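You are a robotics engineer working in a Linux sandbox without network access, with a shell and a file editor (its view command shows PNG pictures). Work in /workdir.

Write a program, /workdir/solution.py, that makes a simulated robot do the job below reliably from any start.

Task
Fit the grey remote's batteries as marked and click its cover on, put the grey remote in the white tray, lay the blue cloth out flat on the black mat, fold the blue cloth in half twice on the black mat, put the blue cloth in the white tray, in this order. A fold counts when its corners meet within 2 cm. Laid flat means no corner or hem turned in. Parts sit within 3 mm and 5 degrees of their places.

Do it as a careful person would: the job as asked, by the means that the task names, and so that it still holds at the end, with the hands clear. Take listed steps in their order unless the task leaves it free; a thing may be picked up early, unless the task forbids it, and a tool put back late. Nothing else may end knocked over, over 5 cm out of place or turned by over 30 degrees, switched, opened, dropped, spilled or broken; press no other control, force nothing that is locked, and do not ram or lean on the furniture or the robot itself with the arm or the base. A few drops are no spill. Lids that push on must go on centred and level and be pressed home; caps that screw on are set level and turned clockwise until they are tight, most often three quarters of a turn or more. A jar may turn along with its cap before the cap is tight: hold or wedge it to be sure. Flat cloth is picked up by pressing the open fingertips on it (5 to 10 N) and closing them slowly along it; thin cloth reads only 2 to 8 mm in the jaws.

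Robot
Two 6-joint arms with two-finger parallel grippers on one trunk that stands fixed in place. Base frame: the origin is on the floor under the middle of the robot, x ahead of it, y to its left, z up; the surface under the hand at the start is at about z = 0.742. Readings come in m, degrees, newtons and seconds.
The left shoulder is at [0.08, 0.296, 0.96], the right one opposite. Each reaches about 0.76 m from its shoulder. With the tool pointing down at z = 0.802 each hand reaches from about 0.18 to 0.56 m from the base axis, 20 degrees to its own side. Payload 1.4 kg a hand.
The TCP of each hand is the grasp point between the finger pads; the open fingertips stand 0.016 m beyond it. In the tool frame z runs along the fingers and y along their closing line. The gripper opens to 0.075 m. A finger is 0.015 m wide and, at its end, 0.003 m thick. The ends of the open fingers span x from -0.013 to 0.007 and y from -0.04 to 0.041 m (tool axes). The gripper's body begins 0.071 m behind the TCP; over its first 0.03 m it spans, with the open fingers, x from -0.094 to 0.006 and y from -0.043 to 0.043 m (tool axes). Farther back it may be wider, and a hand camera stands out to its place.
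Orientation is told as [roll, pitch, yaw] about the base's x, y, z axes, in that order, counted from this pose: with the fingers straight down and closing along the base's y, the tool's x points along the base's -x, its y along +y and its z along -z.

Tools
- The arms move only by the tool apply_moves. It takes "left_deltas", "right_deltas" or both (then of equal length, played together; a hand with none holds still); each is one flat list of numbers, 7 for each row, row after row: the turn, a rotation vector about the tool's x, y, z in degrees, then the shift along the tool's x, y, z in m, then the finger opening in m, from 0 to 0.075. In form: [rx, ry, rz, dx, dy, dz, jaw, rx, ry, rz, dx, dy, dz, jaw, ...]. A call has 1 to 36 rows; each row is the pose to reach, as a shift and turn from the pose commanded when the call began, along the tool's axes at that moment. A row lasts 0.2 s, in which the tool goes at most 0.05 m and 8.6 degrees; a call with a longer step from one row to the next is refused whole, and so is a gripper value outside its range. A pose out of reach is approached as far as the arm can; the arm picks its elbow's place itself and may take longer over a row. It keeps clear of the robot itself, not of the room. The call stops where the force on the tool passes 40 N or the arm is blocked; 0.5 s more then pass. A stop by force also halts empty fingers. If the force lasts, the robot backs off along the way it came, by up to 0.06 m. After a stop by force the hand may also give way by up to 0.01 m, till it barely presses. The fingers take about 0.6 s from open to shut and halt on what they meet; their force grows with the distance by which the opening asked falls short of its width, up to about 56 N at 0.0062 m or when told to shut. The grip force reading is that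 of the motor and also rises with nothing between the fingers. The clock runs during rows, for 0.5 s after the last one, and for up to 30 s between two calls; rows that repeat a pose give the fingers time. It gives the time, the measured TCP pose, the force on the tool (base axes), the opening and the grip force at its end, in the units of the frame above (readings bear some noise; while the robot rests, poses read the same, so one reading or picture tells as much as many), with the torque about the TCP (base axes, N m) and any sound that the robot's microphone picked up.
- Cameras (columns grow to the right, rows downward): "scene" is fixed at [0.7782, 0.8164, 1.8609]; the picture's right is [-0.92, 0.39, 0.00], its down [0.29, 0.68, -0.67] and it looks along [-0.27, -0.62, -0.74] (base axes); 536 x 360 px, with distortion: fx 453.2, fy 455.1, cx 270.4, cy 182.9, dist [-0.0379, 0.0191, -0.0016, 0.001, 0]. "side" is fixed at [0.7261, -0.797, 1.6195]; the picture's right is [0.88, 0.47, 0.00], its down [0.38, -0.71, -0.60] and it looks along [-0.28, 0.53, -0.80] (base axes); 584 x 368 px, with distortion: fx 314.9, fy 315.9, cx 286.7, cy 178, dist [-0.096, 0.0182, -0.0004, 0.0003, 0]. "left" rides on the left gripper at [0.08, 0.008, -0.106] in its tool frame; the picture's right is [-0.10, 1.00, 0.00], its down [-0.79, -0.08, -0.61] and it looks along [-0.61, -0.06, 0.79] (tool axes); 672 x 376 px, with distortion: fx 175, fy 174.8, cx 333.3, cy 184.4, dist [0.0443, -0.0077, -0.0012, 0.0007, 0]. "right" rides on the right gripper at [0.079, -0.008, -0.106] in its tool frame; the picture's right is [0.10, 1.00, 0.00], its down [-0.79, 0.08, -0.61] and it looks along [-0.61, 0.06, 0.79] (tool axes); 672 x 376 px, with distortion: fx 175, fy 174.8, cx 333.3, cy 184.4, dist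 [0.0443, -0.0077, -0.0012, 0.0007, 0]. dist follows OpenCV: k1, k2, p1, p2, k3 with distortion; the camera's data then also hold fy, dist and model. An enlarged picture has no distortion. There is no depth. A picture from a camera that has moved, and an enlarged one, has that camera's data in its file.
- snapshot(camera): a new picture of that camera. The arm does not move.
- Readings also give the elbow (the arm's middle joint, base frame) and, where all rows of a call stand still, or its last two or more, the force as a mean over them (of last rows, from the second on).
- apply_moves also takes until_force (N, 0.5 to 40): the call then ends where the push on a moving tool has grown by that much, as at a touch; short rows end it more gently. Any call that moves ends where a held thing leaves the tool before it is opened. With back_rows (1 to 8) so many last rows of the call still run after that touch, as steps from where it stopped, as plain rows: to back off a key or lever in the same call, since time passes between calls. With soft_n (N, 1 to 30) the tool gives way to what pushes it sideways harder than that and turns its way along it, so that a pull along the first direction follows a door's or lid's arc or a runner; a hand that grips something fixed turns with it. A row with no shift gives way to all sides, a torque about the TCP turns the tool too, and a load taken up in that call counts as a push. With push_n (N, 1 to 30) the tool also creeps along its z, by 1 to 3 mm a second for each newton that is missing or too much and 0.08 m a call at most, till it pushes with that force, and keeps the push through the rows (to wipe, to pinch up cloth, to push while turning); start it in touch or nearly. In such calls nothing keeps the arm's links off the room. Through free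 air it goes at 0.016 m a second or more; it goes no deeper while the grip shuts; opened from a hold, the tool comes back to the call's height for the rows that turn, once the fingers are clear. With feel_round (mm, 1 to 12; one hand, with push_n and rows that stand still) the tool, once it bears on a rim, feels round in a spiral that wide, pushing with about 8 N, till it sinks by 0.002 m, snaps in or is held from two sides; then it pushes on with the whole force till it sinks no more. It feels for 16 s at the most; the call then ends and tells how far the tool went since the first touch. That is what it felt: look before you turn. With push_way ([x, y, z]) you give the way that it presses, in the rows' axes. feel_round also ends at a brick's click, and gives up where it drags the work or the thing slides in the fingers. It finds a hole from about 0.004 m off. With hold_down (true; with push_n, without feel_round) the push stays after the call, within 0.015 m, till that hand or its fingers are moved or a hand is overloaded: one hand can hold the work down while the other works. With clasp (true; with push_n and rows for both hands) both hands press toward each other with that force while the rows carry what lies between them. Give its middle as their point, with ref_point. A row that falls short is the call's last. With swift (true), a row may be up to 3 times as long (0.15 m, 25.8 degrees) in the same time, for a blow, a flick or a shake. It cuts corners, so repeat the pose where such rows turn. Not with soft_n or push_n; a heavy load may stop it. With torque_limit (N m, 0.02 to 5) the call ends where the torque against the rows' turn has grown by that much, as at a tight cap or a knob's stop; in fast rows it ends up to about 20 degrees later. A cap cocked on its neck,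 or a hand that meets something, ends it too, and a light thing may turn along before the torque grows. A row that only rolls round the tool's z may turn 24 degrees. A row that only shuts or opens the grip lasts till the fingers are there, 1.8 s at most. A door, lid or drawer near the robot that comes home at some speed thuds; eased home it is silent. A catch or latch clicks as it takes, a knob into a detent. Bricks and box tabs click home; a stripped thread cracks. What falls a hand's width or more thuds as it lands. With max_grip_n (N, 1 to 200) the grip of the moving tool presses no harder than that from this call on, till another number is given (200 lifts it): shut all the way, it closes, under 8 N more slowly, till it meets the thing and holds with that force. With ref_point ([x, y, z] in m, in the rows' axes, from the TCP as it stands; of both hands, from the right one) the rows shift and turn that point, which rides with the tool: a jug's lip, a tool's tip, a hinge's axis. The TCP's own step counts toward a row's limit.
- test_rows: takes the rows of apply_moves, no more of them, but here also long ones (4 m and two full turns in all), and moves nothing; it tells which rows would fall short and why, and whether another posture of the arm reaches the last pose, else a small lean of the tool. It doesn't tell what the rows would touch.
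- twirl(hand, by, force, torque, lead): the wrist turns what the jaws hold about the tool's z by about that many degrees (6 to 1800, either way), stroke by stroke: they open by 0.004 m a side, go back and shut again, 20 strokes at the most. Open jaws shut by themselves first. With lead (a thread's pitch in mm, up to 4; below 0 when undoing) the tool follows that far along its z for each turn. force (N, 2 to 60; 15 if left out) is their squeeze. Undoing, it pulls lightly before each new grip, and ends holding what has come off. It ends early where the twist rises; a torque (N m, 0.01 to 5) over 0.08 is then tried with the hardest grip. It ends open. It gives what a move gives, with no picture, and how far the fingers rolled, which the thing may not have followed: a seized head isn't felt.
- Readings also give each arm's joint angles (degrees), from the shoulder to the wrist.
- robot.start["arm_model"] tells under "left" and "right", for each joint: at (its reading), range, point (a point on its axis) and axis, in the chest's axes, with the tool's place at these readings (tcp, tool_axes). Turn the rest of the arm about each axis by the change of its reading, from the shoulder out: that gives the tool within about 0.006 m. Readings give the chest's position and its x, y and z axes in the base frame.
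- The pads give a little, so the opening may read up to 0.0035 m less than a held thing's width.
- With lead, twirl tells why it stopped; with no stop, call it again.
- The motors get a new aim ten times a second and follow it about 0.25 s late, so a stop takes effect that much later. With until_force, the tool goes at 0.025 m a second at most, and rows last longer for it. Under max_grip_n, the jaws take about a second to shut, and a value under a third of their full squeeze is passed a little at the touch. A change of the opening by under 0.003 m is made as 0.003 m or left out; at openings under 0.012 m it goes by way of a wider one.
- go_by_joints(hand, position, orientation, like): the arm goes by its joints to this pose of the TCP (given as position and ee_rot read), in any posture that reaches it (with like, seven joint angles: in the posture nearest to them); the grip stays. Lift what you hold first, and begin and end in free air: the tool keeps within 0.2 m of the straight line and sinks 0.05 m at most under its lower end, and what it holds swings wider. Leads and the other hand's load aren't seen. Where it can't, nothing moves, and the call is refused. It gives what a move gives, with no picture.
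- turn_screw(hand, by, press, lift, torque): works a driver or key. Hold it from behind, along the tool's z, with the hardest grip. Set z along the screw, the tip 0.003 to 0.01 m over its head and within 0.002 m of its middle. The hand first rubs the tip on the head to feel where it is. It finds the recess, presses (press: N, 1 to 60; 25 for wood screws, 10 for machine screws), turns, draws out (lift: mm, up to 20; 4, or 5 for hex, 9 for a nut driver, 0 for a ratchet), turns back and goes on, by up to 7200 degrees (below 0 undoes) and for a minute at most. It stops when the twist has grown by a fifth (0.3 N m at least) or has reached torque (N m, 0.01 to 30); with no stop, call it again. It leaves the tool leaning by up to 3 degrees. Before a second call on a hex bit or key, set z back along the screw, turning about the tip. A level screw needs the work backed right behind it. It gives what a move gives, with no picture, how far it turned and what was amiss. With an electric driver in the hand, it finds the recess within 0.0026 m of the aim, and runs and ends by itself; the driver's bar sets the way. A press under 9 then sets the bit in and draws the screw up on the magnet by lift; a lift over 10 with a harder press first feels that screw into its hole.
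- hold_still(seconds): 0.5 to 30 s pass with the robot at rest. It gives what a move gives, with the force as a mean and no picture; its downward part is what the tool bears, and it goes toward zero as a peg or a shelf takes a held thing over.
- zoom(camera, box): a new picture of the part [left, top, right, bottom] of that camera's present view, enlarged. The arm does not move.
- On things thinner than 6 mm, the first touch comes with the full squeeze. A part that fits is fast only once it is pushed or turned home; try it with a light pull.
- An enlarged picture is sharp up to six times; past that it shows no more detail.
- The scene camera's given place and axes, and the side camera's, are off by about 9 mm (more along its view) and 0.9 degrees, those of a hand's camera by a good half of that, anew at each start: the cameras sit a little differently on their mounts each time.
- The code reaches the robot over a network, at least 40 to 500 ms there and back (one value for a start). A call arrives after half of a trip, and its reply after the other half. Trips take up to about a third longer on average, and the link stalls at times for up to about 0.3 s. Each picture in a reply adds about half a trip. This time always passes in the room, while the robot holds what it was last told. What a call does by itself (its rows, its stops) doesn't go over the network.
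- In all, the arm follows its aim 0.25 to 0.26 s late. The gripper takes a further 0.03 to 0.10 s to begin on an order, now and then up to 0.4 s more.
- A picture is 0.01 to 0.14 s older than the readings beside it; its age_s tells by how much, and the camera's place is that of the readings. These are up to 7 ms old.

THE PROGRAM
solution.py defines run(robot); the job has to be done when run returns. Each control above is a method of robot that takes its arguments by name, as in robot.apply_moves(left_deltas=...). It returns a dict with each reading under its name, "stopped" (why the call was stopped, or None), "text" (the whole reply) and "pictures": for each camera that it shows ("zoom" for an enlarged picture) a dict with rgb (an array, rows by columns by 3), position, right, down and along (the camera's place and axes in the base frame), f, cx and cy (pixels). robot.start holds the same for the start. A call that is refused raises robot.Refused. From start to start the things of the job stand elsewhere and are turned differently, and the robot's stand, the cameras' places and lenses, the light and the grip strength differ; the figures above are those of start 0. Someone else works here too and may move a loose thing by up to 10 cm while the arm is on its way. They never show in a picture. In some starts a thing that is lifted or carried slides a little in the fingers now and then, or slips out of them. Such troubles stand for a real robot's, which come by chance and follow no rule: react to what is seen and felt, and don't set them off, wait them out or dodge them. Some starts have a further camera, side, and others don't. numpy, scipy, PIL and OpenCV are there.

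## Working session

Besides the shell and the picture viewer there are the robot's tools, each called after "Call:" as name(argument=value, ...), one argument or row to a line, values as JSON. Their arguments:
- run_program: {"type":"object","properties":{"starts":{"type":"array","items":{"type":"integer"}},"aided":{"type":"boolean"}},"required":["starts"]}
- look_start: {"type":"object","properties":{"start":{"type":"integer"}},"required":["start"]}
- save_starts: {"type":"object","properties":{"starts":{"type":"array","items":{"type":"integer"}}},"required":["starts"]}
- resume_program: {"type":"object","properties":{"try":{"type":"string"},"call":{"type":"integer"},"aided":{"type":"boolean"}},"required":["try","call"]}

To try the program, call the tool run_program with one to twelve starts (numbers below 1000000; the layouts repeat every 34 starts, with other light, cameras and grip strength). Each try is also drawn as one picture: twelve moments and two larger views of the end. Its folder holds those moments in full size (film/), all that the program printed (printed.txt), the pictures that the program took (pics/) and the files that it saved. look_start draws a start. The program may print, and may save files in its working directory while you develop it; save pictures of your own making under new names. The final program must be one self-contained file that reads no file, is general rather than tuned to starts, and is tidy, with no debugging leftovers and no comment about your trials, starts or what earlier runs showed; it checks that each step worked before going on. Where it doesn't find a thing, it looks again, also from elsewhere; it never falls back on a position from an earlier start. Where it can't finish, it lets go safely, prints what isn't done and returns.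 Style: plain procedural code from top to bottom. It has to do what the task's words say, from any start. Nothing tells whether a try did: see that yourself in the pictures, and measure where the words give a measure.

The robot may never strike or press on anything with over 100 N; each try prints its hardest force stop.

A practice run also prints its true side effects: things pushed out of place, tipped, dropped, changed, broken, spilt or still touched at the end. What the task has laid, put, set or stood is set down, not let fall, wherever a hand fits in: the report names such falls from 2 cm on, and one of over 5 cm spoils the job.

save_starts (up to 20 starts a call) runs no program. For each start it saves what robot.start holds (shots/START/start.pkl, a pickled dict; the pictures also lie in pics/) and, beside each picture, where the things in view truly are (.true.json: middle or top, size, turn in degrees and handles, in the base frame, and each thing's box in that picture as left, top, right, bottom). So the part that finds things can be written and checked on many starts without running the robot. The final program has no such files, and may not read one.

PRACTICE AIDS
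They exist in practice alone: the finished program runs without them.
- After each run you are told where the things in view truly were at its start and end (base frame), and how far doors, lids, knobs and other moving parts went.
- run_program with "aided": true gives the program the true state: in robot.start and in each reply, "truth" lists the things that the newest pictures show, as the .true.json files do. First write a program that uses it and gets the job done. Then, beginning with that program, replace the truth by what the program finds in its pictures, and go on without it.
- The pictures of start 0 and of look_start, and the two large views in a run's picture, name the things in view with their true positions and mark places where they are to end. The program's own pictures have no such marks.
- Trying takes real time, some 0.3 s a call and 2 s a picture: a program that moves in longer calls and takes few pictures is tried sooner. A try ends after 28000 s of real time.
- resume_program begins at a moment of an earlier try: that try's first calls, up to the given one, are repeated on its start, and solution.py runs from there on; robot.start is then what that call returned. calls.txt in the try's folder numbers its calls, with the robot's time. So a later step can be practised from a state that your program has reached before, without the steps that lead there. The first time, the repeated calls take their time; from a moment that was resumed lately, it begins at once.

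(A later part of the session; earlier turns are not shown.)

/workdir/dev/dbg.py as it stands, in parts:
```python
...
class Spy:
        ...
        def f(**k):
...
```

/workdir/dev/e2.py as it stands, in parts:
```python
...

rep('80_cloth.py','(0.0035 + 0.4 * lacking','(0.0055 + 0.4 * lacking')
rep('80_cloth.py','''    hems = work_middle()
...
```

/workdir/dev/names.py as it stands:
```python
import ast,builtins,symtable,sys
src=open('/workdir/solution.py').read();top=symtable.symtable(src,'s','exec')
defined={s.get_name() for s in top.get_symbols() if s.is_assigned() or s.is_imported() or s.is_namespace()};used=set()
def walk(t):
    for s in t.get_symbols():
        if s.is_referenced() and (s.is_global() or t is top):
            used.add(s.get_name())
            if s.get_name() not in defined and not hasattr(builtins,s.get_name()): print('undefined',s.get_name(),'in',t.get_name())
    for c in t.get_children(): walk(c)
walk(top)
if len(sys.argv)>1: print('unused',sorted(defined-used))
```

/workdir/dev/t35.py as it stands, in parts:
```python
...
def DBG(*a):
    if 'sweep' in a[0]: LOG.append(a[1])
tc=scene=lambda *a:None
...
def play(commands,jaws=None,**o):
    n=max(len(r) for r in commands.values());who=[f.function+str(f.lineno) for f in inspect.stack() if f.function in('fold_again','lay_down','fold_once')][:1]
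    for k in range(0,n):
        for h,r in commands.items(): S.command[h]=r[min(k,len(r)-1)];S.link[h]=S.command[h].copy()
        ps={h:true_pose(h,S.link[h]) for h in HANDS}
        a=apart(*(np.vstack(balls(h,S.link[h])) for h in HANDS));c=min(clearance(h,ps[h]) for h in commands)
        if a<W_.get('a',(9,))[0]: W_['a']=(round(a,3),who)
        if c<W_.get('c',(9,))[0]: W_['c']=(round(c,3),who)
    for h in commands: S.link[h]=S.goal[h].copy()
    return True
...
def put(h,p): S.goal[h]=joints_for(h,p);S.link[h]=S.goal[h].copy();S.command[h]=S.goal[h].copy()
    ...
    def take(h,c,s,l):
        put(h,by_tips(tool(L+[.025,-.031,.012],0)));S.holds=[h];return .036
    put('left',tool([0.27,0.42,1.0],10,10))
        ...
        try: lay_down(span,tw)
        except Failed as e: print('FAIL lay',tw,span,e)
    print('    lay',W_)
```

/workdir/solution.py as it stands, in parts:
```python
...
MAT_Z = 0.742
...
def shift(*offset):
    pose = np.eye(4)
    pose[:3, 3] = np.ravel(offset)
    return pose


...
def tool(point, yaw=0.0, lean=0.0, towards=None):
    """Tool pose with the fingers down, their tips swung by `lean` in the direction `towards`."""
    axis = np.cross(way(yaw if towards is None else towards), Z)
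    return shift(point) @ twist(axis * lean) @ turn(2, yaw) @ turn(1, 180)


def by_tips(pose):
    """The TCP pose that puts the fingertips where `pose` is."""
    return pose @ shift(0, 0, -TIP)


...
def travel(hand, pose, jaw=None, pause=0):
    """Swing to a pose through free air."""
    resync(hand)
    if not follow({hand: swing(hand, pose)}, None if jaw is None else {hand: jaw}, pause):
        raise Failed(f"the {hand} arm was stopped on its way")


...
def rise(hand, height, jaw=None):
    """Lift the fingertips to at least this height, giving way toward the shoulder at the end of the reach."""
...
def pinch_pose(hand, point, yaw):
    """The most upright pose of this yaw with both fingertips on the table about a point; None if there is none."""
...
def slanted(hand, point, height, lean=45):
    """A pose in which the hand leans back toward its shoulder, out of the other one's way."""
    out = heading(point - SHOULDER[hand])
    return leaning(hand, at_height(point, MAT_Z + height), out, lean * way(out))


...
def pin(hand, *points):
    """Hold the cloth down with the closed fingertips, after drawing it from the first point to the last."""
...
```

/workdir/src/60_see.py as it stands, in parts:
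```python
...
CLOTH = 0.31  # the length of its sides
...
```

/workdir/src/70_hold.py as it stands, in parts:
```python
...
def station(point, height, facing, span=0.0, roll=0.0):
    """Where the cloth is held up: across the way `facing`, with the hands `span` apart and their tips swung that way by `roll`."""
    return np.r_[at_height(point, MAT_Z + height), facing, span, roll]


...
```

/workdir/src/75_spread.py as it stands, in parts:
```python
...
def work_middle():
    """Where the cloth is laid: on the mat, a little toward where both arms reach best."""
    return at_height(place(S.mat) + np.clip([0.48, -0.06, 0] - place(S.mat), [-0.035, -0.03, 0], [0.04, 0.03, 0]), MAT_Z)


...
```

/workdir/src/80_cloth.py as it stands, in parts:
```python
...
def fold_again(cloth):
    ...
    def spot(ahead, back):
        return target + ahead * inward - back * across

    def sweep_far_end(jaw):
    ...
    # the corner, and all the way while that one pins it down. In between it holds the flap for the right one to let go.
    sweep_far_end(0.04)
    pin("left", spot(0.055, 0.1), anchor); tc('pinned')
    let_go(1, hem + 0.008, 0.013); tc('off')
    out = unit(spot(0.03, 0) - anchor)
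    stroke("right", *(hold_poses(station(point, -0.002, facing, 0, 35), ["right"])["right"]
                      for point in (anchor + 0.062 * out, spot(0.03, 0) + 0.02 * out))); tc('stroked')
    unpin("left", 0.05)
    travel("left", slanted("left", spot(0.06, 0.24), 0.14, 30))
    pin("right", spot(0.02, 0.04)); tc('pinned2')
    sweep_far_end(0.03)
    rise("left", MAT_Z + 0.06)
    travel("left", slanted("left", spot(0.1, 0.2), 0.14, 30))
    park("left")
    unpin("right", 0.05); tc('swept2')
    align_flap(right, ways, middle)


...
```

```bash
cd /workdir && cat src/75_spread.py src/90_run.py; cat dev/full.py dev/p.py
```

```text
# ---------------------------------------------------------------- spreading the cloth

def work_middle():
    """Where the cloth is laid: on the mat, a little toward where both arms reach best."""
    return at_height(place(S.mat) + np.clip([0.48, -0.06, 0] - place(S.mat), [-0.035, -0.03, 0], [0.04, 0.03, 0]), MAT_Z)


def trail(hand, length):
    """Hang the cloth up from one hand, and lay this length of it across the mat, toward that hand's side."""
    side, height = SIDE[hand], max(length + 0.08, 0.34)
    start = np.array([min(work_middle()[0], 0.48), np.clip(S.mat[1, 3] + 0.015 - side * length / 2, -0.27, 0.25), 0])
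    end = start + side * length * Y
    start_leading(0.06)
    lead(station(np.clip(S.station[:3], [0.42, -1, 0], [0.6, 1, 2]), height - 0.08, S.station[3]),
         station(start, height, -90 * side), step=0.035, pause=2); scene(start + 0.95 * Z, 0.3)
    lead(station(start, length + 0.05, -90 * side), station(end - side * 0.06 * Y, 0.08, -90 * side),
         station(end, 0.014, -90 * side, 0, 30), step=0.022)
    let_go()


def fetch_heap():
    """Grab the cloth in its midst wherever it lies, and bring it onto the mat."""
    cloth = find_heap()
    for _ in range(3):
        hand = "left" if cloth.middle[1] > -0.02 else "right"
        park(OTHER[hand])
        points = cloth.core[np.argsort(np.linalg.norm(cloth.core - SHOULDER[hand], axis=1))]
        poses = (pinch_pose(hand, point, heading(point - SHOULDER[hand])) for point in points[len(points) // 3::-25])
        pose = first((pose for pose in poses if pose is not None), "the cloth is out of reach")
        rise(hand, 0.88)
        travel(hand, above(hand, pose, tips_of(pose), 0.13), 0.05, pause=1)
        before, cloth = cloth, footprint([look(name) for name in (*S.fixed, hand)])
        if cloth is None:
            break
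        if np.linalg.norm(cloth.middle - before.middle) < 0.025:
            if nip(hand, pose, 0.05) is None:
                break
            S.holds.append(hand)
            return trail(hand, 0.17)
    raise Failed("the cloth could not be grabbed")


def doubt(corner):
    """How unlike one of the cloth's own corners, lying free, a corner of its outline is."""
    tray = np.abs(carry(inv(S.place["tray"]), corner.tip)[:2]) - THINGS["tray"].half
    return max(corner.angle - 100, 0) / 25 + max(corner.blunt - 0.005, 0) / 0.008 + S.dice.normal(0, 0.15) + 99 * (tray.max() < 0.025)


def scoops(hand, cloth, corner, yaws):
    """The scoops at a corner that the hand can do, with their poses and how far each is from the first yaw and from upright."""
    for yaw in yaws:
        scoop = scoop_at(corner, yaw)
        pose = scoop_pose(hand, cloth.points, scoop)
        if pose is not None:
            yield scoop, pose, abs(yaw - yaws[0]) / 90 + (1 + pose[2, 2]) * 2


def draw_out(cloth):
    """Hang the cloth up by its sharpest corner and lay it down again, so that its folds fall open."""
    options = [(doubt(corner) - 8 * np.linalg.norm(corner.tip - cloth.middle) + strain / 2, hand, scoop)
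               for corner in cloth.corners for hand in HANDS
               for scoop, _, strain in scoops(hand, cloth, corner, heading(corner.tip - SHOULDER[hand]) + np.array([0, 30, -30, 60, -60, 90, -90]))
               if way(scoop.yaw - 90 * SIDE[hand]) @ corner.inward > 0.5]
    if not options:
        return fetch_heap()
    _, hand, scoop = min(options, key=lambda option: option[0]); DBG('draw out', hand, [c.tip is scoop.tip for c in cloth.corners].index(True), round(scoop.yaw), round(_, 2))
    park(OTHER[hand])
    take(hand, cloth, scoop)
    trail(hand, 0.34)


def make_room(hand, pose, scoop, other_pose, other_scoop):
    """Where a hand that has pinched can wait, so that the other one gets at its corner, and the trouble of it; or None."""
    away = unit(at_height(tips_of(pose) - tips_of(other_pose), 0))
    short = max(0.24 - np.linalg.norm(tips_of(pose) - tips_of(other_pose)), 0)
    others = other_pose, above(OTHER[hand], other_pose, other_scoop.tip)
    for lean, drawn in ((0, 0), (30, 0), (30, short)):
        wait = leaning(hand, tips_of(pose) + drawn * away + (0.012 + lean / 2500) * Z, scoop.yaw, -lean * away)
        if reachable(hand, wait) and all(arms_apart({hand: wait, OTHER[hand]: other}) > 0.045 for other in others):
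            return lean / 150 + 4 * drawn + 9 * max(0.28 - tips_of(wait)[0], 0), hand, wait
    return None


def best_pair(cloth, stale):
    """A plan for taking the two corners that most likely end a hem, and its cost."""
    doubts = [doubt(corner) + 1.2 * any(np.linalg.norm((corner.tip - point)[:2]) < 0.06 for point in stale) for corner in cloth.corners]
    pairs = []
    for (left, a), (right, b) in permutations(zip(cloth.corners, doubts), 2):
        length, facing = np.linalg.norm(left.tip - right.tip), wrap(heading(left.tip - right.tip) - 90)
        beyond = ((cloth.points - left.tip) @ way(facing) > 0).mean()
        if 0.12 < length < 0.36 and abs(facing) < 110:
            pairs.append((a + b + min(max(0.29 - length, 0) / 0.07, 1) + max(length - 0.32, 0) / 0.02 + 3 * min(beyond, 1 - beyond)
                          + abs(facing) / 200 + (0.5 * (beyond > 0.5) if cloth.area > 0.8 else 0.3 * (beyond < 0.5)), left, right, facing))
    best = SimpleNamespace(cost=4, scoops=None)
    for cost, left, right, facing in sorted(pairs, key=lambda pair: pair[0]):
        carried = station(np.maximum((left.tip + right.tip) / 2, [0.33, -1, 0]), 0.09, facing, max(np.linalg.norm(left.tip - right.tip) - 0.04, 0.2))
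        if cost > best.cost or not arms_apart(hold_poses(carried, HANDS)) > 0.035:
            continue
        ways = [list(scoops(hand, cloth, corner, facing - SIDE[hand] * np.array([90, 70, 110, 45, 20, 0, -25])))
                for hand, corner in zip(HANDS, (left, right))]
        for (a, pose_a, strain_a), (b, pose_b, strain_b) in sorted(product(*ways), key=lambda both: both[0][2] + both[1][2]):
            total = cost + (strain_a + strain_b) / 2
            if total > best.cost:
                break
            for trouble, hand, wait in filter(None, (make_room("left", pose_a, a, pose_b, b), make_room("right", pose_b, b, pose_a, a))):
                if total + trouble < best.cost:
                    best = SimpleNamespace(cost=total + trouble, scoops={"left": a, "right": b}, first=hand, wait=wait)
    return best if best.scoops else None


def hang_up(point):
    """Lift the cloth that both hands hold clear of the mat, and return the span at which it is taut."""
    start_leading(0.09, 0.33)
    lead(station(point, LENGTH + 0.05, 0, S.station[4]))
    return stretch()


def lay_down(span, toward):
    """Lay the hanging cloth out and draw it taut, going toward the robot (1) or away from it (-1). Returns where the hands let go."""
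    def at(along, height):
        return station(work_middle() + toward * (along - CLOTH / 2 + 0.018) * X, height, 0, span)

    starts = (along for along in np.arange(0.335, 0.23, -0.015)
              if all(room(hand, pose) > 2 for hand, pose in hold_poses(at(along, LENGTH + 0.05), HANDS).items()))
    start = next(starts, 0.23)
    lead(at(start, LENGTH + 0.05), pause=1)
    lead(*(at(min(along, start), height) for along, height in
           ((start, LENGTH + 0.013), (0.298, 0.25), (0.23, 0.237), (0.145, 0.165), (0.075, 0.06), (0.035, 0.018), (0, 0.01))), step=0.018, pause=1)
    points, S.laid_toward = [fingertips(hand) for hand in HANDS], toward
    let_go(toward)
    return points


def lay_out(cloth, pair, turn_over):
    """Hang the cloth up from both hands and lay it down, with the same face up or with the other."""
    left, right = (pair.scoops[hand].tip for hand in HANDS)
    toward = 1 if (np.cross(right - left, cloth.middle - left)[2] > 0) != turn_over else -1
    park(OTHER[pair.first])
    take(pair.first, cloth, pair.scoops[pair.first])
    check_holds(follow({pair.first: swing(pair.first, pair.wait, step=0.015)}))
    try:
        take(OTHER[pair.first], cloth, pair.scoops[OTHER[pair.first]], 0.045)
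    except Failed as trouble:
        if cloth.area > 0.7:
            raise
        print(f"{trouble}; drawing the cloth out with one hand"); DBG('MISHAP', trouble)
        rise(OTHER[pair.first], 0.9)
        park(OTHER[pair.first])
        trail(pair.first, 0.34)
        return []
    span = hang_up(work_middle()); DBG('   toward', toward)
    return lay_down(span, toward)


def smooth(corner, middle):
    """Stroke a curled corner outward with one hand, while the other one holds the cloth down."""
    out = unit(at_height(corner - middle, 0))
    hand = "left" if out[1] > 0 else "right"
    start = stroking(hand, corner - 0.06 * out, out)
    end = leaning(hand, tips_of(start) + 0.055 * out, heading(-start[:3, 0]))
    pins = (corner - back * out for back in np.arange(0.13, 0.34, 0.02))
    point = next((point for point in pins if arms_apart({hand: start, OTHER[hand]: slanted(OTHER[hand], point, 0)}) > 0.05), None)
    if point is None or not (reachable(hand, start) and reachable(hand, end) and reachable(OTHER[hand], slanted(OTHER[hand], point, 0), clear=0.015)):
        return DBG('  cannot smooth', corner)
    park(OTHER[hand])
    rise(hand, MAT_Z + 0.07)
    travel(hand, reaching(hand, shift(0, 0, 0.07) @ start), 0)
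    pin(OTHER[hand], point)
    stroke(hand, start, end)
    unpin(OTHER[hand]); tc('smoothed')


def spread_further(cloth):
    """One move toward a flat cloth. Where two hands have gained nothing for a while, it is drawn out anew by one.

    A corner that stroking does not bring out is tucked under; the cloth is then turned over, so that it comes to lie on top."""
    memo, outspread, tucked = S.spreading, cloth and cloth.area > 0.88, False
    if outspread:
        corners, short, stray = flaws(cloth)
        S.slack = min(S.slack + 0.0005, 0.015)
        curl = np.maximum(short - 0.007, 0).sum()
        if stray < 0.03 and 0 < curl < memo.curl - 0.004:
            memo.curl = curl
            for corner in corners[short > 0.007]:
                smooth(corner, cloth.middle)
            return
        tucked = memo.curl < 1 and short.max() > S.slack; DBG('  tucked', tucked)
    memo.curl = 1
    memo.stalls, memo.area = (0, cloth.area) if cloth and cloth.area > memo.area + 0.04 else (memo.stalls + 1, memo.area)
    patience = 8 if memo.area > 0.9 else 4 if memo.area > 0.8 else 2
    pair = cloth and memo.stalls < patience and best_pair(cloth, [] if outspread and memo.stalls % 3 < 2 else memo.stale)
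    if pair:
        DBG('pair', round(pair.cost, 2), pair.first, [([c.tip is s.tip for c in cloth.corners].index(True), round(s.yaw)) for s in pair.scoops.values()], 'stalls', memo.stalls)
        memo.stale = lay_out(cloth, pair, tucked)
        return
    forget_spreading()
    if cloth:
        draw_out(cloth)
    else:
        fetch_heap()


def forget_spreading():
    S.spreading = SimpleNamespace(stale=[], area=0, stalls=0, curl=1)


# ---------------------------------------------------------------- the job

def do_cloth():
    """Spread, fold and stow the cloth. Its outline tells after each move how far the job has really come."""
    S.slack, S.dice, S.wary, S.laid_toward = 0.009, np.random.default_rng(0), 0, 0
    forget_spreading()
    folds, repeats, upset = -1, 0, False
    for _ in range(P.n):
        try:
            if upset:
                upset = False
                give_up_holds()
            cloth, before = survey(), folds; tc('  now')
            folds = next((times for times in (folds + 1, folds) if 0 <= times <= 2 and is_folded(cloth, times)), -1)
            repeats = repeats + 1 if folds == before >= 0 else 0
            PEEK[0] = folds >= 0; folds != before and save_state('fold%d_%d' % (folds, S.robot.calls))
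            if folds < 0 and S.reading['t'] > P.T or S.reading["t"] > P.T + 330: break
            if folds < 0 or repeats > 2:
                folds = -1
                spread_further(cloth)
            else:
                forget_spreading()
                (fold_once, fold_again, stow_cloth)[folds](cloth)
                if folds == 2:
                    return
        except MISHAPS as trouble:
            print(f"{trouble}; trying again"); DBG('MISHAP', trouble if isinstance(trouble, Failed) else traceback.format_exc())
            upset = True
    raise Failed("too many mishaps")


def look_round():
    get_bearings(); save_state('cal')
    S.table = table_cells(look_over())


def run(robot):
    begin(robot)
    S.place, S.marks, S.aside, S.filled, S.fallen, S.load, S.holds = {}, {}, {}, [], set(), None, []
    to_do = ["fit the batteries", "click the cover on", "put the remote in the tray", "spread, fold and stow the cloth"]
    try:
        attempt(look_round)
        attempt(read_slots)
        for slot in (1, -1):
            attempt(fit_part, "battery", slot)
        to_do.pop(0)
        attempt(fit_part, "cover", 0)
        to_do.pop(0)
        attempt(stow_remote); PEEK[0] = False; save_state('stowed')
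        to_do.pop(0)
        do_cloth(); save_state('end')
        print("done")
    except MISHAPS as trouble:
        print(f"{trouble}; not done: {', '.join(to_do)}"); DBG('GIVING UP', traceback.format_exc())
        for let_go_safely in (recover, give_up_holds):
            try:
                let_go_safely()
            except MISHAPS as trouble:
                print(trouble)
_run=run
@guard
def run(robot):
    _run(Spy(robot))
P=SimpleNamespace(d2=.035,o2=.04,k2=-.001,x2=.002,n=22,iron=3,T=1080,depth=.024)
```

```bash
cd /workdir && cat src/10_arm.py src/20_motion.py
```

```text
"""Fit the remote's batteries and cover, then spread, fold and stow the cloth.

Poses are 4 x 4 matrices in the base frame, lengths are metres and angles degrees.
"""
from itertools import islice, permutations, product, takewhile
from types import SimpleNamespace

import cv2
import numpy as np
from scipy.ndimage import map_coordinates
from scipy.optimize import least_squares
from scipy.spatial.transform import Rotation

HANDS = ("left", "right")
SIDE = {"left": 1, "right": -1}
OTHER = {"left": "right", "right": "left"}
X, Y, Z = np.eye(3)

MAT_Z = 0.742
TABLE_Z = 0.740
MAT_SIZE = 0.42
TIP = 0.016  # the fingertips stand this far beyond the TCP
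OPEN = 0.075

S = SimpleNamespace()  # what is known about the robot and the room during one run


class Failed(Exception):
    """A step cannot be done as planned."""


MISHAPS = Failed, ValueError, IndexError, cv2.error  # a picture that shows nothing of use also upsets the sums


# ---------------------------------------------------------------- geometry

def unit(v):
    return np.asarray(v, float) / (np.linalg.norm(v, axis=-1, keepdims=True) + 1e-12)


def wrap(angle, period=360):
    return (angle + period / 2) % period - period / 2


def heading(v):
    return np.degrees(np.arctan2(v[1], v[0]))


def way(angle):
    return np.array([np.cos(np.radians(angle)), np.sin(np.radians(angle)), 0.0])


def at_height(point, z):
    return np.array([point[0], point[1], z])


def shift(*offset):
    pose = np.eye(4)
    pose[:3, 3] = np.ravel(offset)
    return pose


def turn(axis, angle):
    """Rotation about the x (0), y (1) or z (2) axis."""
    c, s = np.cos(np.radians(angle)), np.sin(np.radians(angle))
    i, j = (axis + 1) % 3, (axis + 2) % 3
    pose = np.eye(4)
    pose[i, i], pose[i, j], pose[j, i], pose[j, j] = c, -s, s, c
    return pose


def twist(vector):
    pose = np.eye(4)
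    pose[:3, :3] = cv2.Rodrigues(np.radians(np.asarray(vector, float)))[0]
    return pose


def twist_of(pose):
    return Rotation.from_matrix(pose[:3, :3]).as_rotvec(degrees=True)


def nudge(step):
    """Pose from three shifts in mm and a rotation vector in degrees."""
    return shift(np.asarray(step[:3]) / 1000) @ twist(step[3:6])


def inv(pose):
    return np.linalg.inv(pose)


def carry(pose, points):
    return np.asarray(points) @ pose[:3, :3].T + pose[:3, 3]


def place(pose):
    return pose[:3, 3].copy()


def yaw_of(pose):
    return heading(pose[:3, 0])


def moved_to(pose, point):
    return shift(point - place(pose)) @ pose


def between(a, b, part):
    turned = a @ twist(twist_of(inv(a) @ b) * part)
    return moved_to(turned, place(a) + (place(b) - place(a)) * part)


def tool(point, yaw=0.0, lean=0.0, towards=None):
    """Tool pose with the fingers down, their tips swung by `lean` in the direction `towards`."""
    axis = np.cross(way(yaw if towards is None else towards), Z)
    return shift(point) @ twist(axis * lean) @ turn(2, yaw) @ turn(1, 180)


def by_tips(pose):
    """The TCP pose that puts the fingertips where `pose` is."""
    return pose @ shift(0, 0, -TIP)


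# ---------------------------------------------------------------- kinematics

SHOULDER = {hand: np.array([0.06, 0.3 * SIDE[hand], 0.96]) for hand in HANDS}
UPPER_ARM, FOREARM, WRIST, HAND = 0.264, (-0.06, 0.245), 0.074, np.array([0.044, 0, 0.1663])
PLATFORM = np.array([[-0.1, -0.44, 0.805], [0.165, 0.44, 0.86]])  # the slab that carries the arms
JOINT_LOW = np.array([-148, -88, 27, -88, 2, -118.0])
JOINT_HIGH = np.array([173, 118, 175, 88, 178, 118.0])
LINK_MASS = (1.2, 0.9, 0.45, 0.4, 0.7)
FLEX = np.array([0, 0.04, 0, 0.33, 0.85, 0.15])  # degrees per N m of load
PLAY = np.array([0.14, 0.03, 0.02, 0.04, 0.07, 0.05])  # backlash between motor and link
STIFFNESS = np.array([80, 80, 80, 10, 10, 10.0])  # N m per radian
FRICTION = np.array([[-0.3, -0.75, -0.9, -0.6, -0.45, -0.5], [0.3, 0.22, 0.45, 0.6, 0.45, 0.5]])  # degrees of lag, down and up
LOAD_FRICTION = np.array([0, 0.11, 0, 0, 0, 0])  # and more per N m of load


def chain(hand, q):
    """Tool pose, and each joint's point and axis, at the joint angles q."""
    side = SIDE[hand]
    a = shift(SHOULDER[hand]) @ turn(2, -side * q[0])
    b = a @ shift(0.02, 0, 0) @ turn(1, q[1])
    c = b @ shift(0, 0, UPPER_ARM) @ turn(1, q[2])
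    d = c @ shift(FOREARM[0], 0, FOREARM[1]) @ turn(1, q[3])
    e = d @ shift(0, 0, WRIST) @ turn(0, -side * q[4])
    pose = e @ turn(1, q[5]) @ turn(0, side * 90) @ shift(HAND)
    points = np.array([link[:3, 3] for link in (a, b, c, d, e, e)])
    axes = np.array([-side * Z, b[:3, 1], b[:3, 1], b[:3, 1], -side * d[:3, 0], e[:3, 1]])
    return pose, points, axes


def forward(hand, q):
    return chain(hand, q)[0]


def inverse(hand, pose):
    """Joint angles for a tool pose, NaN where it is too far away."""
    side = SIDE[hand]
    wrist = carry(pose, -HAND) - SHOULDER[hand]
    azimuth = heading(wrist)
    local = turn(2, -azimuth) @ pose
    pitch = np.arctan2(local[0, 2], local[2, 2]) % (2 * np.pi)
    q5 = np.degrees(np.arccos(np.clip(-side * local[1, 2], -1, 1)))
    x = np.hypot(wrist[0], wrist[1]) - 0.02 - WRIST * np.sin(pitch)
    z = wrist[2] - WRIST * np.cos(pitch)
    lower = np.hypot(*FOREARM)
    cosine = (x * x + z * z - UPPER_ARM ** 2 - lower ** 2) / (2 * UPPER_ARM * lower)
    if abs(cosine) > 1:
        return np.full(6, np.nan)
    bend = np.arccos(cosine)
    q2 = np.degrees(np.arctan2(x, z) - np.arctan2(lower * np.sin(bend), UPPER_ARM + lower * cosine))
    q3 = np.degrees(bend + np.arctan2(-FOREARM[0], FOREARM[1]))
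    pitch = np.degrees(pitch)
    rest = (turn(1, pitch) @ turn(0, -side * q5)).T @ local @ turn(0, -side * 90)
    return np.array([-side * azimuth, q2, q3, pitch - q2 - q3, q5, np.degrees(np.arctan2(rest[0, 2], rest[0, 0]))])


def weight_torque(hand, q):
    pose, points, axes = chain(hand, q)
    centres = [(points[1] + points[2]) / 2, (points[2] + points[3]) / 2, (points[3] + points[4]) / 2,
               points[4] + 0.015 * pose[:3, 2], points[4] + pose[:3, :3] @ [0.005, 0, 0.07]]
    torque = np.zeros(6)
    for link, (centre, mass) in enumerate(zip(centres, LINK_MASS)):
        arm = centre - points[:link + 2]
        torque[:link + 2] += 9.81 * mass * (axes[:link + 2, 1] * arm[:, 0] - axes[:link + 2, 0] * arm[:, 1])
    return torque


def friction(hand, q, rising):
    """By how much each joint's command must lead it, while its angle is rising or falling."""
    more = LOAD_FRICTION * np.abs(weight_torque(hand, q))
    return np.where(rising, FRICTION[1] + more, FRICTION[0] - more)


def footing(hand, errors):
    """How the arm's mount is truly displaced. errors: 6 joint offsets, 6 of the mount, 6 of the camera."""
    return shift(SHOULDER[hand]) @ nudge(errors[6:12]) @ shift(-SHOULDER[hand])


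def true_pose(hand, q, errors=None):
    errors = S.errors[hand] if errors is None else errors
    return footing(hand, errors) @ forward(hand, q + errors[:6] + FLEX * weight_torque(hand, q))


def joints_for(hand, pose):
    """The joint readings at which the tool truly stands at `pose`."""
    errors = S.errors[hand]
    q = inverse(hand, inv(footing(hand, errors)) @ pose)
    return q - errors[:6] - FLEX * weight_torque(hand, q)


def room(hand, pose):
    """Degrees left to the nearest joint limit at a pose; negative if it is out of reach."""
    q = joints_for(hand, pose)
    return -99.0 if np.isnan(q).any() else float(min((q - JOINT_LOW).min(), (JOINT_HIGH - q).min()))


def box_corners(xs, ys, zs):
    return np.array([(x, y, z) for x in xs for y in ys for z in zs], float)


def balls(hand, q):
    """The hand and the links of an arm as balls: rows of centre and radius."""
    pose, points, _ = chain(hand, q)
    body = np.vstack([np.insert(box_corners((-0.078, -0.015), (-0.027, 0.027), (-0.081, -0.125)), 3, 0.021, 1),
                      np.insert(box_corners((-0.052, 0), (-0.024, 0.024), [-0.032]), 3, 0.014, 1),
                      [(0.09, 0, -0.125, 0.02), (0.05, 0, -0.135, 0.014), (-0.044, 0, -0.166, 0.045)]])
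    joints = np.vstack([points[0] - 0.08 * Z, points[1:5]])
    links = np.vstack([np.linspace(a, b, count) for a, b, count in zip(joints, joints[1:], (3, 7, 7, 2))])
    return np.column_stack([carry(pose, body[:, :3]), body[:, 3]]), np.insert(links, 3, 0.04, 1)


def apart(a, b):
    return (np.linalg.norm(a[:, None, :3] - b[:, :3], axis=2) - a[:, 3:] - b[:, 3]).min()


def clearance(hand, pose):
    """How far the hand at a pose stays from the robot's platform, its own arm's foot and the table."""
    q, gaps = joints_for(hand, pose), []
    for body, links in (balls(hand, q), balls(hand, q + S.errors[hand][:6])):
        platform = np.linalg.norm(body[:, :3] - np.clip(body[:, :3], *PLATFORM), axis=1) - body[:, 3]
        gaps += [platform.min(), apart(body, links[:10]), (body[:, 2] - body[:, 3]).min() - MAT_Z]
    return min(gaps)


def reachable(hand, pose, margin=4, clear=0.006):
    return bool(room(hand, pose) > margin and clearance(hand, pose) > clear + S.wary)


# ---------------------------------------------------------------- motion

def read_pose(hand):
    pose = shift(S.reading[hand + "_position"])
    pose[:3, :3] = Rotation.from_euler("xyz", S.reading[hand + "_ee_rot"], degrees=True).as_matrix()
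    return pose @ turn(1, 180)


def note_joints(hand, pose):
    """Keep the motor angles, and the link angles that trail them by the backlash."""
    q = inverse(hand, pose)
    S.motor[hand] = np.delete(S.reading[hand + "_joint angles"], 2) if np.isnan(q).any() or q[2] < 22 else q
    S.link[hand] = np.clip(S.link.get(hand, S.motor[hand]), S.motor[hand] - PLAY, S.motor[hand] + PLAY)


def listen(reply):
    S.heard += [line for line in reply["text"].lower().splitlines() if line.startswith("heard")]
    return reply


def note(reply):
    S.reading = listen(reply)
    for hand in HANDS:
        note_joints(hand, read_pose(hand))
    return reply


def now(hand):
    return true_pose(hand, S.link[hand])


def aim(hand):
    return true_pose(hand, S.goal[hand])


def gap(hand):
    return S.reading[hand + "_finger_gap"]


def rest(seconds):
    note(S.robot.hold_still(seconds=seconds))


def line(hand, poses, step=0.03):
    """Joint angles along straight lines from the present aim through the poses."""
    path, start = [], aim(hand)
    for pose in poses:
        count = int(np.ceil(max(np.linalg.norm(place(pose) - place(start)) / step,
                                np.linalg.norm(twist_of(inv(start) @ pose)) / 7, 1e-6)))
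        path += [between(start, pose, k / count) for k in range(1, count + 1)]
        start = pose
    return track(hand, path)


def track(hand, poses):
    if min(room(hand, pose) for pose in poses) < 1:
        raise Failed(f"the {hand} hand cannot reach {np.round(place(poses[-1]), 3)}")
    return [joints_for(hand, pose) for pose in poses]


def with_friction(hand, path):
    """Commands that lead each joint by its friction, on the side to which it is going."""
    commands, last = [], S.link[hand]
    lead = np.clip(S.command[hand] - last, friction(hand, last, False), friction(hand, last, True))
    for q in path:
        going = np.abs(q - last) > 0.06
        lead = np.where(going, friction(hand, q, q > last), lead)
        last = np.where(going, q, last)
        commands.append(np.clip(last + lead, JOINT_LOW, JOINT_HIGH - 0.5))
    return commands


def rows_needed(hand, start, end):
    """Into how many rows an even change of the joint angles must be cut."""
    for count in range(1, 200):
        poses = [forward(hand, q) for q in np.linspace(start, end, count + 1)]
        steps = (inv(a) @ b for a, b in zip(poses, poses[1:]))
        if all(np.linalg.norm(place(step)) < 0.047 and np.linalg.norm(twist_of(step)) < 8.3 for step in steps):
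            return count
    raise Failed("a pose is out of reach")


def play(commands, jaws=None, **options):
    """Send rows of joint commands, for one hand or both; False if the call was stopped."""
    if any(np.isnan(rows).any() for rows in commands.values()):
        raise Failed("a pose is out of reach")
    count = max(len(rows) for rows in commands.values())
    rows = {hand: [] for hand in commands}
    last = {hand: S.command[hand] for hand in commands}
    for k in range(count):
        goal = {hand: path[min(k, len(path) - 1)] for hand, path in commands.items()}
        parts = max(rows_needed(hand, last[hand], goal[hand]) for hand in commands)
        for hand in commands:
            jaw = (jaws or {}).get(hand, S.jaw[hand])
            jaw = jaw[min(k, len(jaw) - 1)] if np.ndim(jaw) else jaw
            rows[hand] += [(last[hand] + (goal[hand] - last[hand]) * n / parts, jaw) for n in range(1, parts + 1)]
        last = goal
    for first in range(0, len(rows[hand]), 36):
        deltas = {}
        for hand in commands:
            back = inv(forward(hand, S.command[hand]))
            steps = [(back @ forward(hand, q), jaw) for q, jaw in rows[hand][first:first + 36]]
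            deltas[hand + "_deltas"] = [float(v) for step, jaw in steps for v in (*twist_of(step), *place(step), jaw)]
        try:
            reply = note(S.robot.apply_moves(**deltas, **options))
        except S.robot.Refused as refusal:
            raise Failed(f"a move was refused: {refusal}") from refusal
        for hand in commands:
            S.command[hand], S.jaw[hand] = rows[hand][first:first + 36][-1]
        if reply["stopped"] or "short" in reply["text"]:
            S.grazed |= "robot's body" in reply["text"]
            for hand in HANDS if reply["stopped"] else commands:  # a stop drops what both arms were told
                S.command[hand], S.goal[hand] = S.motor[hand].copy(), S.link[hand].copy()
                S.unsure.add(hand)
            return False
    return True


def follow(paths, jaws=None, pause=0, **options):
    """Move along joint paths, then stand for `pause` rows."""
    commands = {hand: with_friction(hand, path) for hand, path in paths.items()}
    for hand, path in paths.items():
        S.goal[hand] = path[-1]
    return play({hand: rows + rows[-1:] * pause for hand, rows in commands.items()}, jaws, **options)


def go(hand, *poses, jaw=None, step=0.03, pause=0, **options):
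    return follow({hand: line(hand, poses, step)}, None if jaw is None else {hand: jaw}, pause, **options)


def grip(hand, jaw, pause=0, **options):
    return play({hand: [S.command[hand]] * (1 + pause)}, {hand: jaw}, **options)


def bearing(hand, q, force):
    """The joint commands under which the soft arm, standing at q, presses its fingertips on with `force`."""
    pose, points, axes = chain(hand, q)
    give = np.degrees(np.cross(axes, carry(pose, [0, 0, TIP]) - points) @ force / STIFFNESS)
    return q + give + friction(hand, q, give > 0) * np.minimum(np.abs(give), 1) * [1, 1, 1, 0, 0, 0]


def resync(hand):
    """After a stop the commanded pose is not known; in free air, set it anew."""
    if hand in S.unsure:
        pose = forward(hand, S.command[hand])
        angles = Rotation.from_matrix((pose @ turn(1, 180))[:3, :3]).as_euler("xyz", degrees=True)
        try:
            note(S.robot.go_by_joints(hand=hand, position=place(pose).tolist(), orientation=angles.tolist()))
            S.unsure.discard(hand)
        except S.robot.Refused:
            pass


def swing(hand, *poses, step=0.04):
    """Joint angles from the present aim through the poses, evenly in every joint."""
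    path = [S.goal[hand]]
    for end in track(hand, poses):
        far = np.linalg.norm(place(forward(hand, end)) - place(forward(hand, path[-1])))
        path += list(np.linspace(path[-1], end, int(max(far / step, np.abs(end - path[-1]).max() / 7.5)) + 2)[1:])
    return path[1:]


def together(paths):
    """Joint paths drawn out to the same length."""
    count = max(len(path) for path in paths.values())
    parts = np.arange(1, count + 1) / count
    return {hand: list(np.column_stack([np.interp(parts * len(path), range(len(path) + 1), angles) for angles in np.transpose([S.goal[hand], *path])]))
            for hand, path in paths.items()}


def travel(hand, pose, jaw=None, pause=0):
    """Swing to a pose through free air."""
    resync(hand)
    if not follow({hand: swing(hand, pose)}, None if jaw is None else {hand: jaw}, pause):
        raise Failed(f"the {hand} arm was stopped on its way")


def glide(hand, pose, jaw=None, pause=0, step=0.04):
    """Like travel, but with the tool on a straight line, bent outward where the robot itself is in the way."""
    resync(hand)
    path, start = swing(hand, pose, step=step), place(aim(hand))
    for k, q in enumerate(path[:-1]):
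        station = moved_to(true_pose(hand, q), start + (place(pose) - start) * (k + 1) / len(path))
        options_here = (shift(out, 0, out / 3) @ station for out in np.arange(0, 0.09, 0.015))
        path[k] = next((joints_for(hand, option) for option in options_here if reachable(hand, option, 1)), q)
    if not follow({hand: path}, None if jaw is None else {hand: jaw}, pause):
        raise Failed(f"the {hand} hand was stopped on its way")


def fingertips(hand):
    return carry(aim(hand), [0, 0, TIP])


def rise(hand, height, jaw=None):
    """Lift the fingertips to at least this height, giving way toward the shoulder at the end of the reach."""
    start = aim(hand)
    up = max(height - fingertips(hand)[2], 0)
    inward = unit(at_height(SHOULDER[hand] - place(start), 0))
    for back in np.arange(0, 0.12, 0.01):
        pose = shift(up * Z + back * inward) @ start
        if room(hand, pose) > 1.5:
            return go(hand, pose, jaw=jaw, step=0.025) if up else True
    return False


def press(hand, force):
    """Push down with this force where the fingertips now stand; 0 eases the push off."""
    S.goal[hand] = S.link[hand].copy()
    start, end = S.command[hand], bearing(hand, S.link[hand], -force * Z)
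    return play({hand: [start + (end - start) * part for part in (0.25, 0.5, 0.75, 1, 1)]})


def settle(hand, pose, within=0.001, tries=6, height=0.0028):
    """Edge the tool to a nearby pose. The heavy joints move in jerks, so the wrist takes out the last millimetres."""
    for _ in range(tries):
        q, off = S.link[hand], place(pose) - place(now(hand))
        turned = twist_of(pose @ inv(now(hand)))
        if np.hypot(*off[:2]) < within and abs(off[2]) < height and np.linalg.norm(turned) < 1.5:
            return True
        if np.hypot(*off[:2]) > 0.004 or abs(off[2]) > height or np.linalg.norm(turned[:2]) > 1.5:
            step = track(hand, [pose])[0] - q
            step[np.abs(step) < [0.1, 0.25, 0.25, 0.15, 0.15, 0.3]] = 0
        else:
            tcp, points, axes = chain(hand, q)
            effect = np.column_stack([np.cross(axes, place(tcp) - points)[:, :2], axes[:, 2] * 0.03])[3:]
            step = np.r_[0, 0, 0, np.degrees(np.linalg.solve(effect.T, [*off[:2], np.radians(turned[2]) * 0.03]))]
            step[np.abs(step) < [0, 0, 0, 0.08, 0.08, 0.3]] = 0
        sign, lag = np.sign(step), S.command[hand] - q
        lead = sign * np.maximum(sign * lag, 0.7 * np.abs(friction(hand, q, step > 0)))
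        S.goal[hand] = q + step
        if not play({hand: [np.where(sign, q + 0.9 * step + lead, S.command[hand])] * 2}):
            return False
    return False


def begin(robot):
    S.__dict__.clear()
    S.robot, S.heard, S.unsure, S.wary, S.grazed = robot, [], set(HANDS), 0, False
    S.motor, S.link, S.lens, S.mount, S.fixed, S.tint = {}, {}, {}, {}, {}, {}
    S.errors = {hand: ERROR_MEAN.copy() for hand in HANDS}
    note(robot.start)
    S.jaw = {hand: min(gap(hand), OPEN) for hand in HANDS}
    S.goal = {hand: S.link[hand].copy() for hand in HANDS}
    S.command = {hand: S.motor[hand].copy() for hand in HANDS}
    for name, picture in robot.start["pictures"].items():
        S.lens[name], S.tint[name] = lens_of(picture), np.ones(3, np.float32)
        if name in HANDS:
            S.mount[name] = inv(read_pose(name)) @ given_pose(picture)
        else:
            S.fixed[name] = given_pose(picture)
```

```bash
cd /workdir && python3 - <<'E'
import sys
sys.path.insert(0,'dev'); from rep import *
rep('80_cloth.py','''    travel("left", slanted("left", spot(0.06, 0.24), 0.14, 30))
    pin("right", spot(0.02, 0.04)); tc('pinned2')
    sweep_far_end(0.03)
    rise("left", MAT_Z + 0.06)
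''','''    travel("left", slanted("left", spot(0.06, 0.24), 0.14, 30))
    try:
        pin("right", spot(0.02, 0.04)); tc('pinned2')
        sweep_far_end(0.03)
    except Failed as trouble:
        print(f"{trouble}; the flap's far end stays as it lies"); DBG('MISHAP', trouble)
    rise("left", MAT_Z + 0.06)
''')
s=open('dev/t35.py').read()
s=s.replace("put(h,by_tips(tool(L+[.025,-.031,.012],0)))","put(h,shift(0,0,.012)@pinch_pose(h,L+[.025,-.031,0],0))")
s=s.replace("    n=max(len(r)","    if 'press' in [f.function for f in inspect.stack()]: return True\n    n=max(len(r)")
open('dev/t35.py','w').write(s)
E
dev/b.sh src/[1-9]*.py dev/dbg.py dev/p.py dev/full.py; OMP_NUM_THREADS=1 timeout 280 python3 dev/t35.py; grep -n "def fold_again" solution.py
```

```text
0.386 -0.08 [5, 11] {'a': (np.float64(0.004), ['fold_again2493']), 'c': (np.float64(0.008), ['fold_again2490'])}
    lay {'a': (np.float64(0.062), ['lay_down2312']), 'c': (np.float64(0.021), ['lay_down2309'])}
0.436 0.02 [5, 11] {'a': (np.float64(0.007), ['fold_again2493']), 'c': (np.float64(0.009), ['fold_again2490'])}
    lay {'a': (np.float64(0.062), ['lay_down2312']), 'c': (np.float64(0.016), ['lay_down2309'])}
0.536 -0.18 [6, 9] {'a': (np.float64(0.003), ['fold_again2489']), 'c': (np.float64(-0.003), ['fold_again2499'])}
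    lay {'a': (np.float64(0.065), ['lay_down2312']), 'c': (np.float64(-0.018), ['lay_down2312'])}
0.536 -0.03 [5, 11] {'a': (np.float64(0.004), ['fold_again2493']), 'c': (np.float64(0.007), ['fold_again2490'])}
    lay {'a': (np.float64(0.062), ['lay_down2312']), 'c': (np.float64(0.014), ['lay_down2312'])}
0.486 -0.19 [6, 9] {'a': (np.float64(0.003), ['fold_again2489']), 'c': (np.float64(-0.0), ['fold_again2498'])}
    lay {'a': (np.float64(0.065), ['lay_down2312']), 'c': (np.float64(-0.012), ['lay_down2312'])}
0.386 -0.18 [6, 9] {'a': (np.float64(0.003), ['fold_again2489']), 'c': (np.float64(0.001), ['fold_again2498'])}
    lay {'a': (np.float64(0.064), ['lay_down2312']), 'c': (np.float64(0.009), ['lay_down2312'])}
2456:def fold_again(cloth):
```

```bash
cd /workdir && sed -i "s/        except Failed as e: print('FAIL lay',tw,span,e)/        except Failed as e: print('FAIL lay',tw,span,e)\n        print('   ',tw,span,W_.get('c'));W_.clear()/" dev/t35.py && sed -i 's/for mx,my in(.*):/for mx,my in((.536,-.18),(.486,-.19)):/' dev/t35.py && OMP_NUM_THREADS=1 timeout 280 python3 dev/t35.py; sed -n '2309p;2312p;2489p;2498p;2499p' solution.py | cut -c1-160; diff dev/src_2150/75_spread.py src/75_spread.py
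```

```text
0.536 -0.18 [6, 9] {'a': (np.float64(0.003), ['fold_again2489']), 'c': (np.float64(-0.003), ['fold_again2499'])}
    1 0.27 (np.float64(0.047), ['lay_down2312'])
    1 0.14 (np.float64(0.038), ['lay_down2312'])
    -1 0.27 (np.float64(0.009), ['lay_down2309'])
    -1 0.14 (np.float64(-0.018), ['lay_down2312'])
    lay {}
0.486 -0.19 [6, 9] {'a': (np.float64(0.003), ['fold_again2489']), 'c': (np.float64(-0.0), ['fold_again2498'])}
    1 0.27 (np.float64(0.046), ['lay_down2309'])
    1 0.14 (np.float64(0.033), ['lay_down2309'])
    -1 0.27 (np.float64(0.012), ['lay_down2309'])
    -1 0.14 (np.float64(-0.012), ['lay_down2312'])
    lay {}
    lead(*(at(min(along, start), height) for along, height in
    let_go(toward)
    sweep_far_end(0.04)
        pin("right", spot(0.02, 0.04)); tc('pinned2')
        sweep_far_end(0.03)
5,9c5
<     return at_height(place(S.mat) + np.clip([0.48, -0.06, 0] - place(S.mat), [-0.035, -0.03, 0], [0.045, 0.03, 0]), MAT_Z)
< 
< 
< def near_edge():
<     return work_middle() - CLOTH / 2 * X
---
>     return at_height(place(S.mat) + np.clip([0.48, -0.06, 0] - place(S.mat), [-0.035, -0.03, 0], [0.04, 0.03, 0]), MAT_Z)
123,127c119,128
<     """Lay the hanging cloth out, with the hands going toward the robot (1) or away from it (-1). Returns where they let go."""
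<     end = work_middle() - toward * (CLOTH / 2 - 0.018) * X
<     lead(station(end + toward * 0.345 * X, LENGTH + 0.05, 0, span), pause=1)
<     lead(*(station(end + toward * along * X, height, 0, span, roll * (toward > 0)) for along, height, roll in
<            ((0.345, LENGTH + 0.013, 0), (0.3, 0.25, 0), (0.2, 0.24, 0), (0.12, 0.18, 0), (0.04, 0.06, 0), (0, 0.008, 0))), step=0.018, pause=1)
---
>     """Lay the hanging cloth out and draw it taut, going toward the robot (1) or away from it (-1). Returns where the hands let go."""
>     def at(along, height):
>         return station(work_middle() + toward * (along - CLOTH / 2 + 0.018) * X, height, 0, span)
> 
>     starts = (along for along in np.arange(0.335, 0.23, -0.015)
>               if all(room(hand, pose) > 2 for hand, pose in hold_poses(at(along, LENGTH + 0.05), HANDS).items()))
>     start = next(starts, 0.23)
>     lead(at(start, LENGTH + 0.05), pause=1)
>     lead(*(at(min(along, start), height) for along, height in
>            ((start, LENGTH + 0.013), (0.298, 0.25), (0.23, 0.237), (0.145, 0.165), (0.075, 0.06), (0.035, 0.018), (0, 0.01))), step=0.018, pause=1)
```

```bash
cd /workdir && python3 - <<'E'
import sys
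sys.path.insert(0,'dev'); from rep import *
rep('75_spread.py','''        return station(work_middle() + toward * (along - CLOTH / 2 + 0.018) * X, height, 0, span)

''','''        return station(middle + toward * (along - CLOTH / 2 + 0.018) * X, height, 0, span)

    middle = np.minimum(work_middle(), [0.4 + 0.4 * span if toward < 0 else 1, 1, 1])  # hands that are close together reach less far
''')
E
dev/b.sh src/[1-9]*.py dev/dbg.py dev/p.py dev/full.py; OMP_NUM_THREADS=1 timeout 280 python3 dev/t35.py; python3 dev/names.py 1 | tail; mkdir -p dev/src_2142 && cp src/*.py dev/src_2142/
```

```text
0.536 -0.18 [6, 9] {'a': (np.float64(0.003), ['fold_again2490']), 'c': (np.float64(-0.003), ['fold_again2500'])}
    1 0.27 (np.float64(0.047), ['lay_down2313'])
    1 0.14 (np.float64(0.038), ['lay_down2313'])
    -1 0.27 (np.float64(0.009), ['lay_down2310'])
    -1 0.14 (np.float64(0.009), ['lay_down2313'])
    lay {}
0.486 -0.19 [6, 9] {'a': (np.float64(0.003), ['fold_again2490']), 'c': (np.float64(-0.0), ['fold_again2499'])}
    1 0.27 (np.float64(0.046), ['lay_down2310'])
    1 0.14 (np.float64(0.033), ['lay_down2310'])
    -1 0.27 (np.float64(0.012), ['lay_down2310'])
    -1 0.14 (np.float64(0.005), ['lay_down2310'])
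    lay {}
unused ['bench', 'old_state', 'on_plane', 'rest', 'sys', 'tcloth']
```

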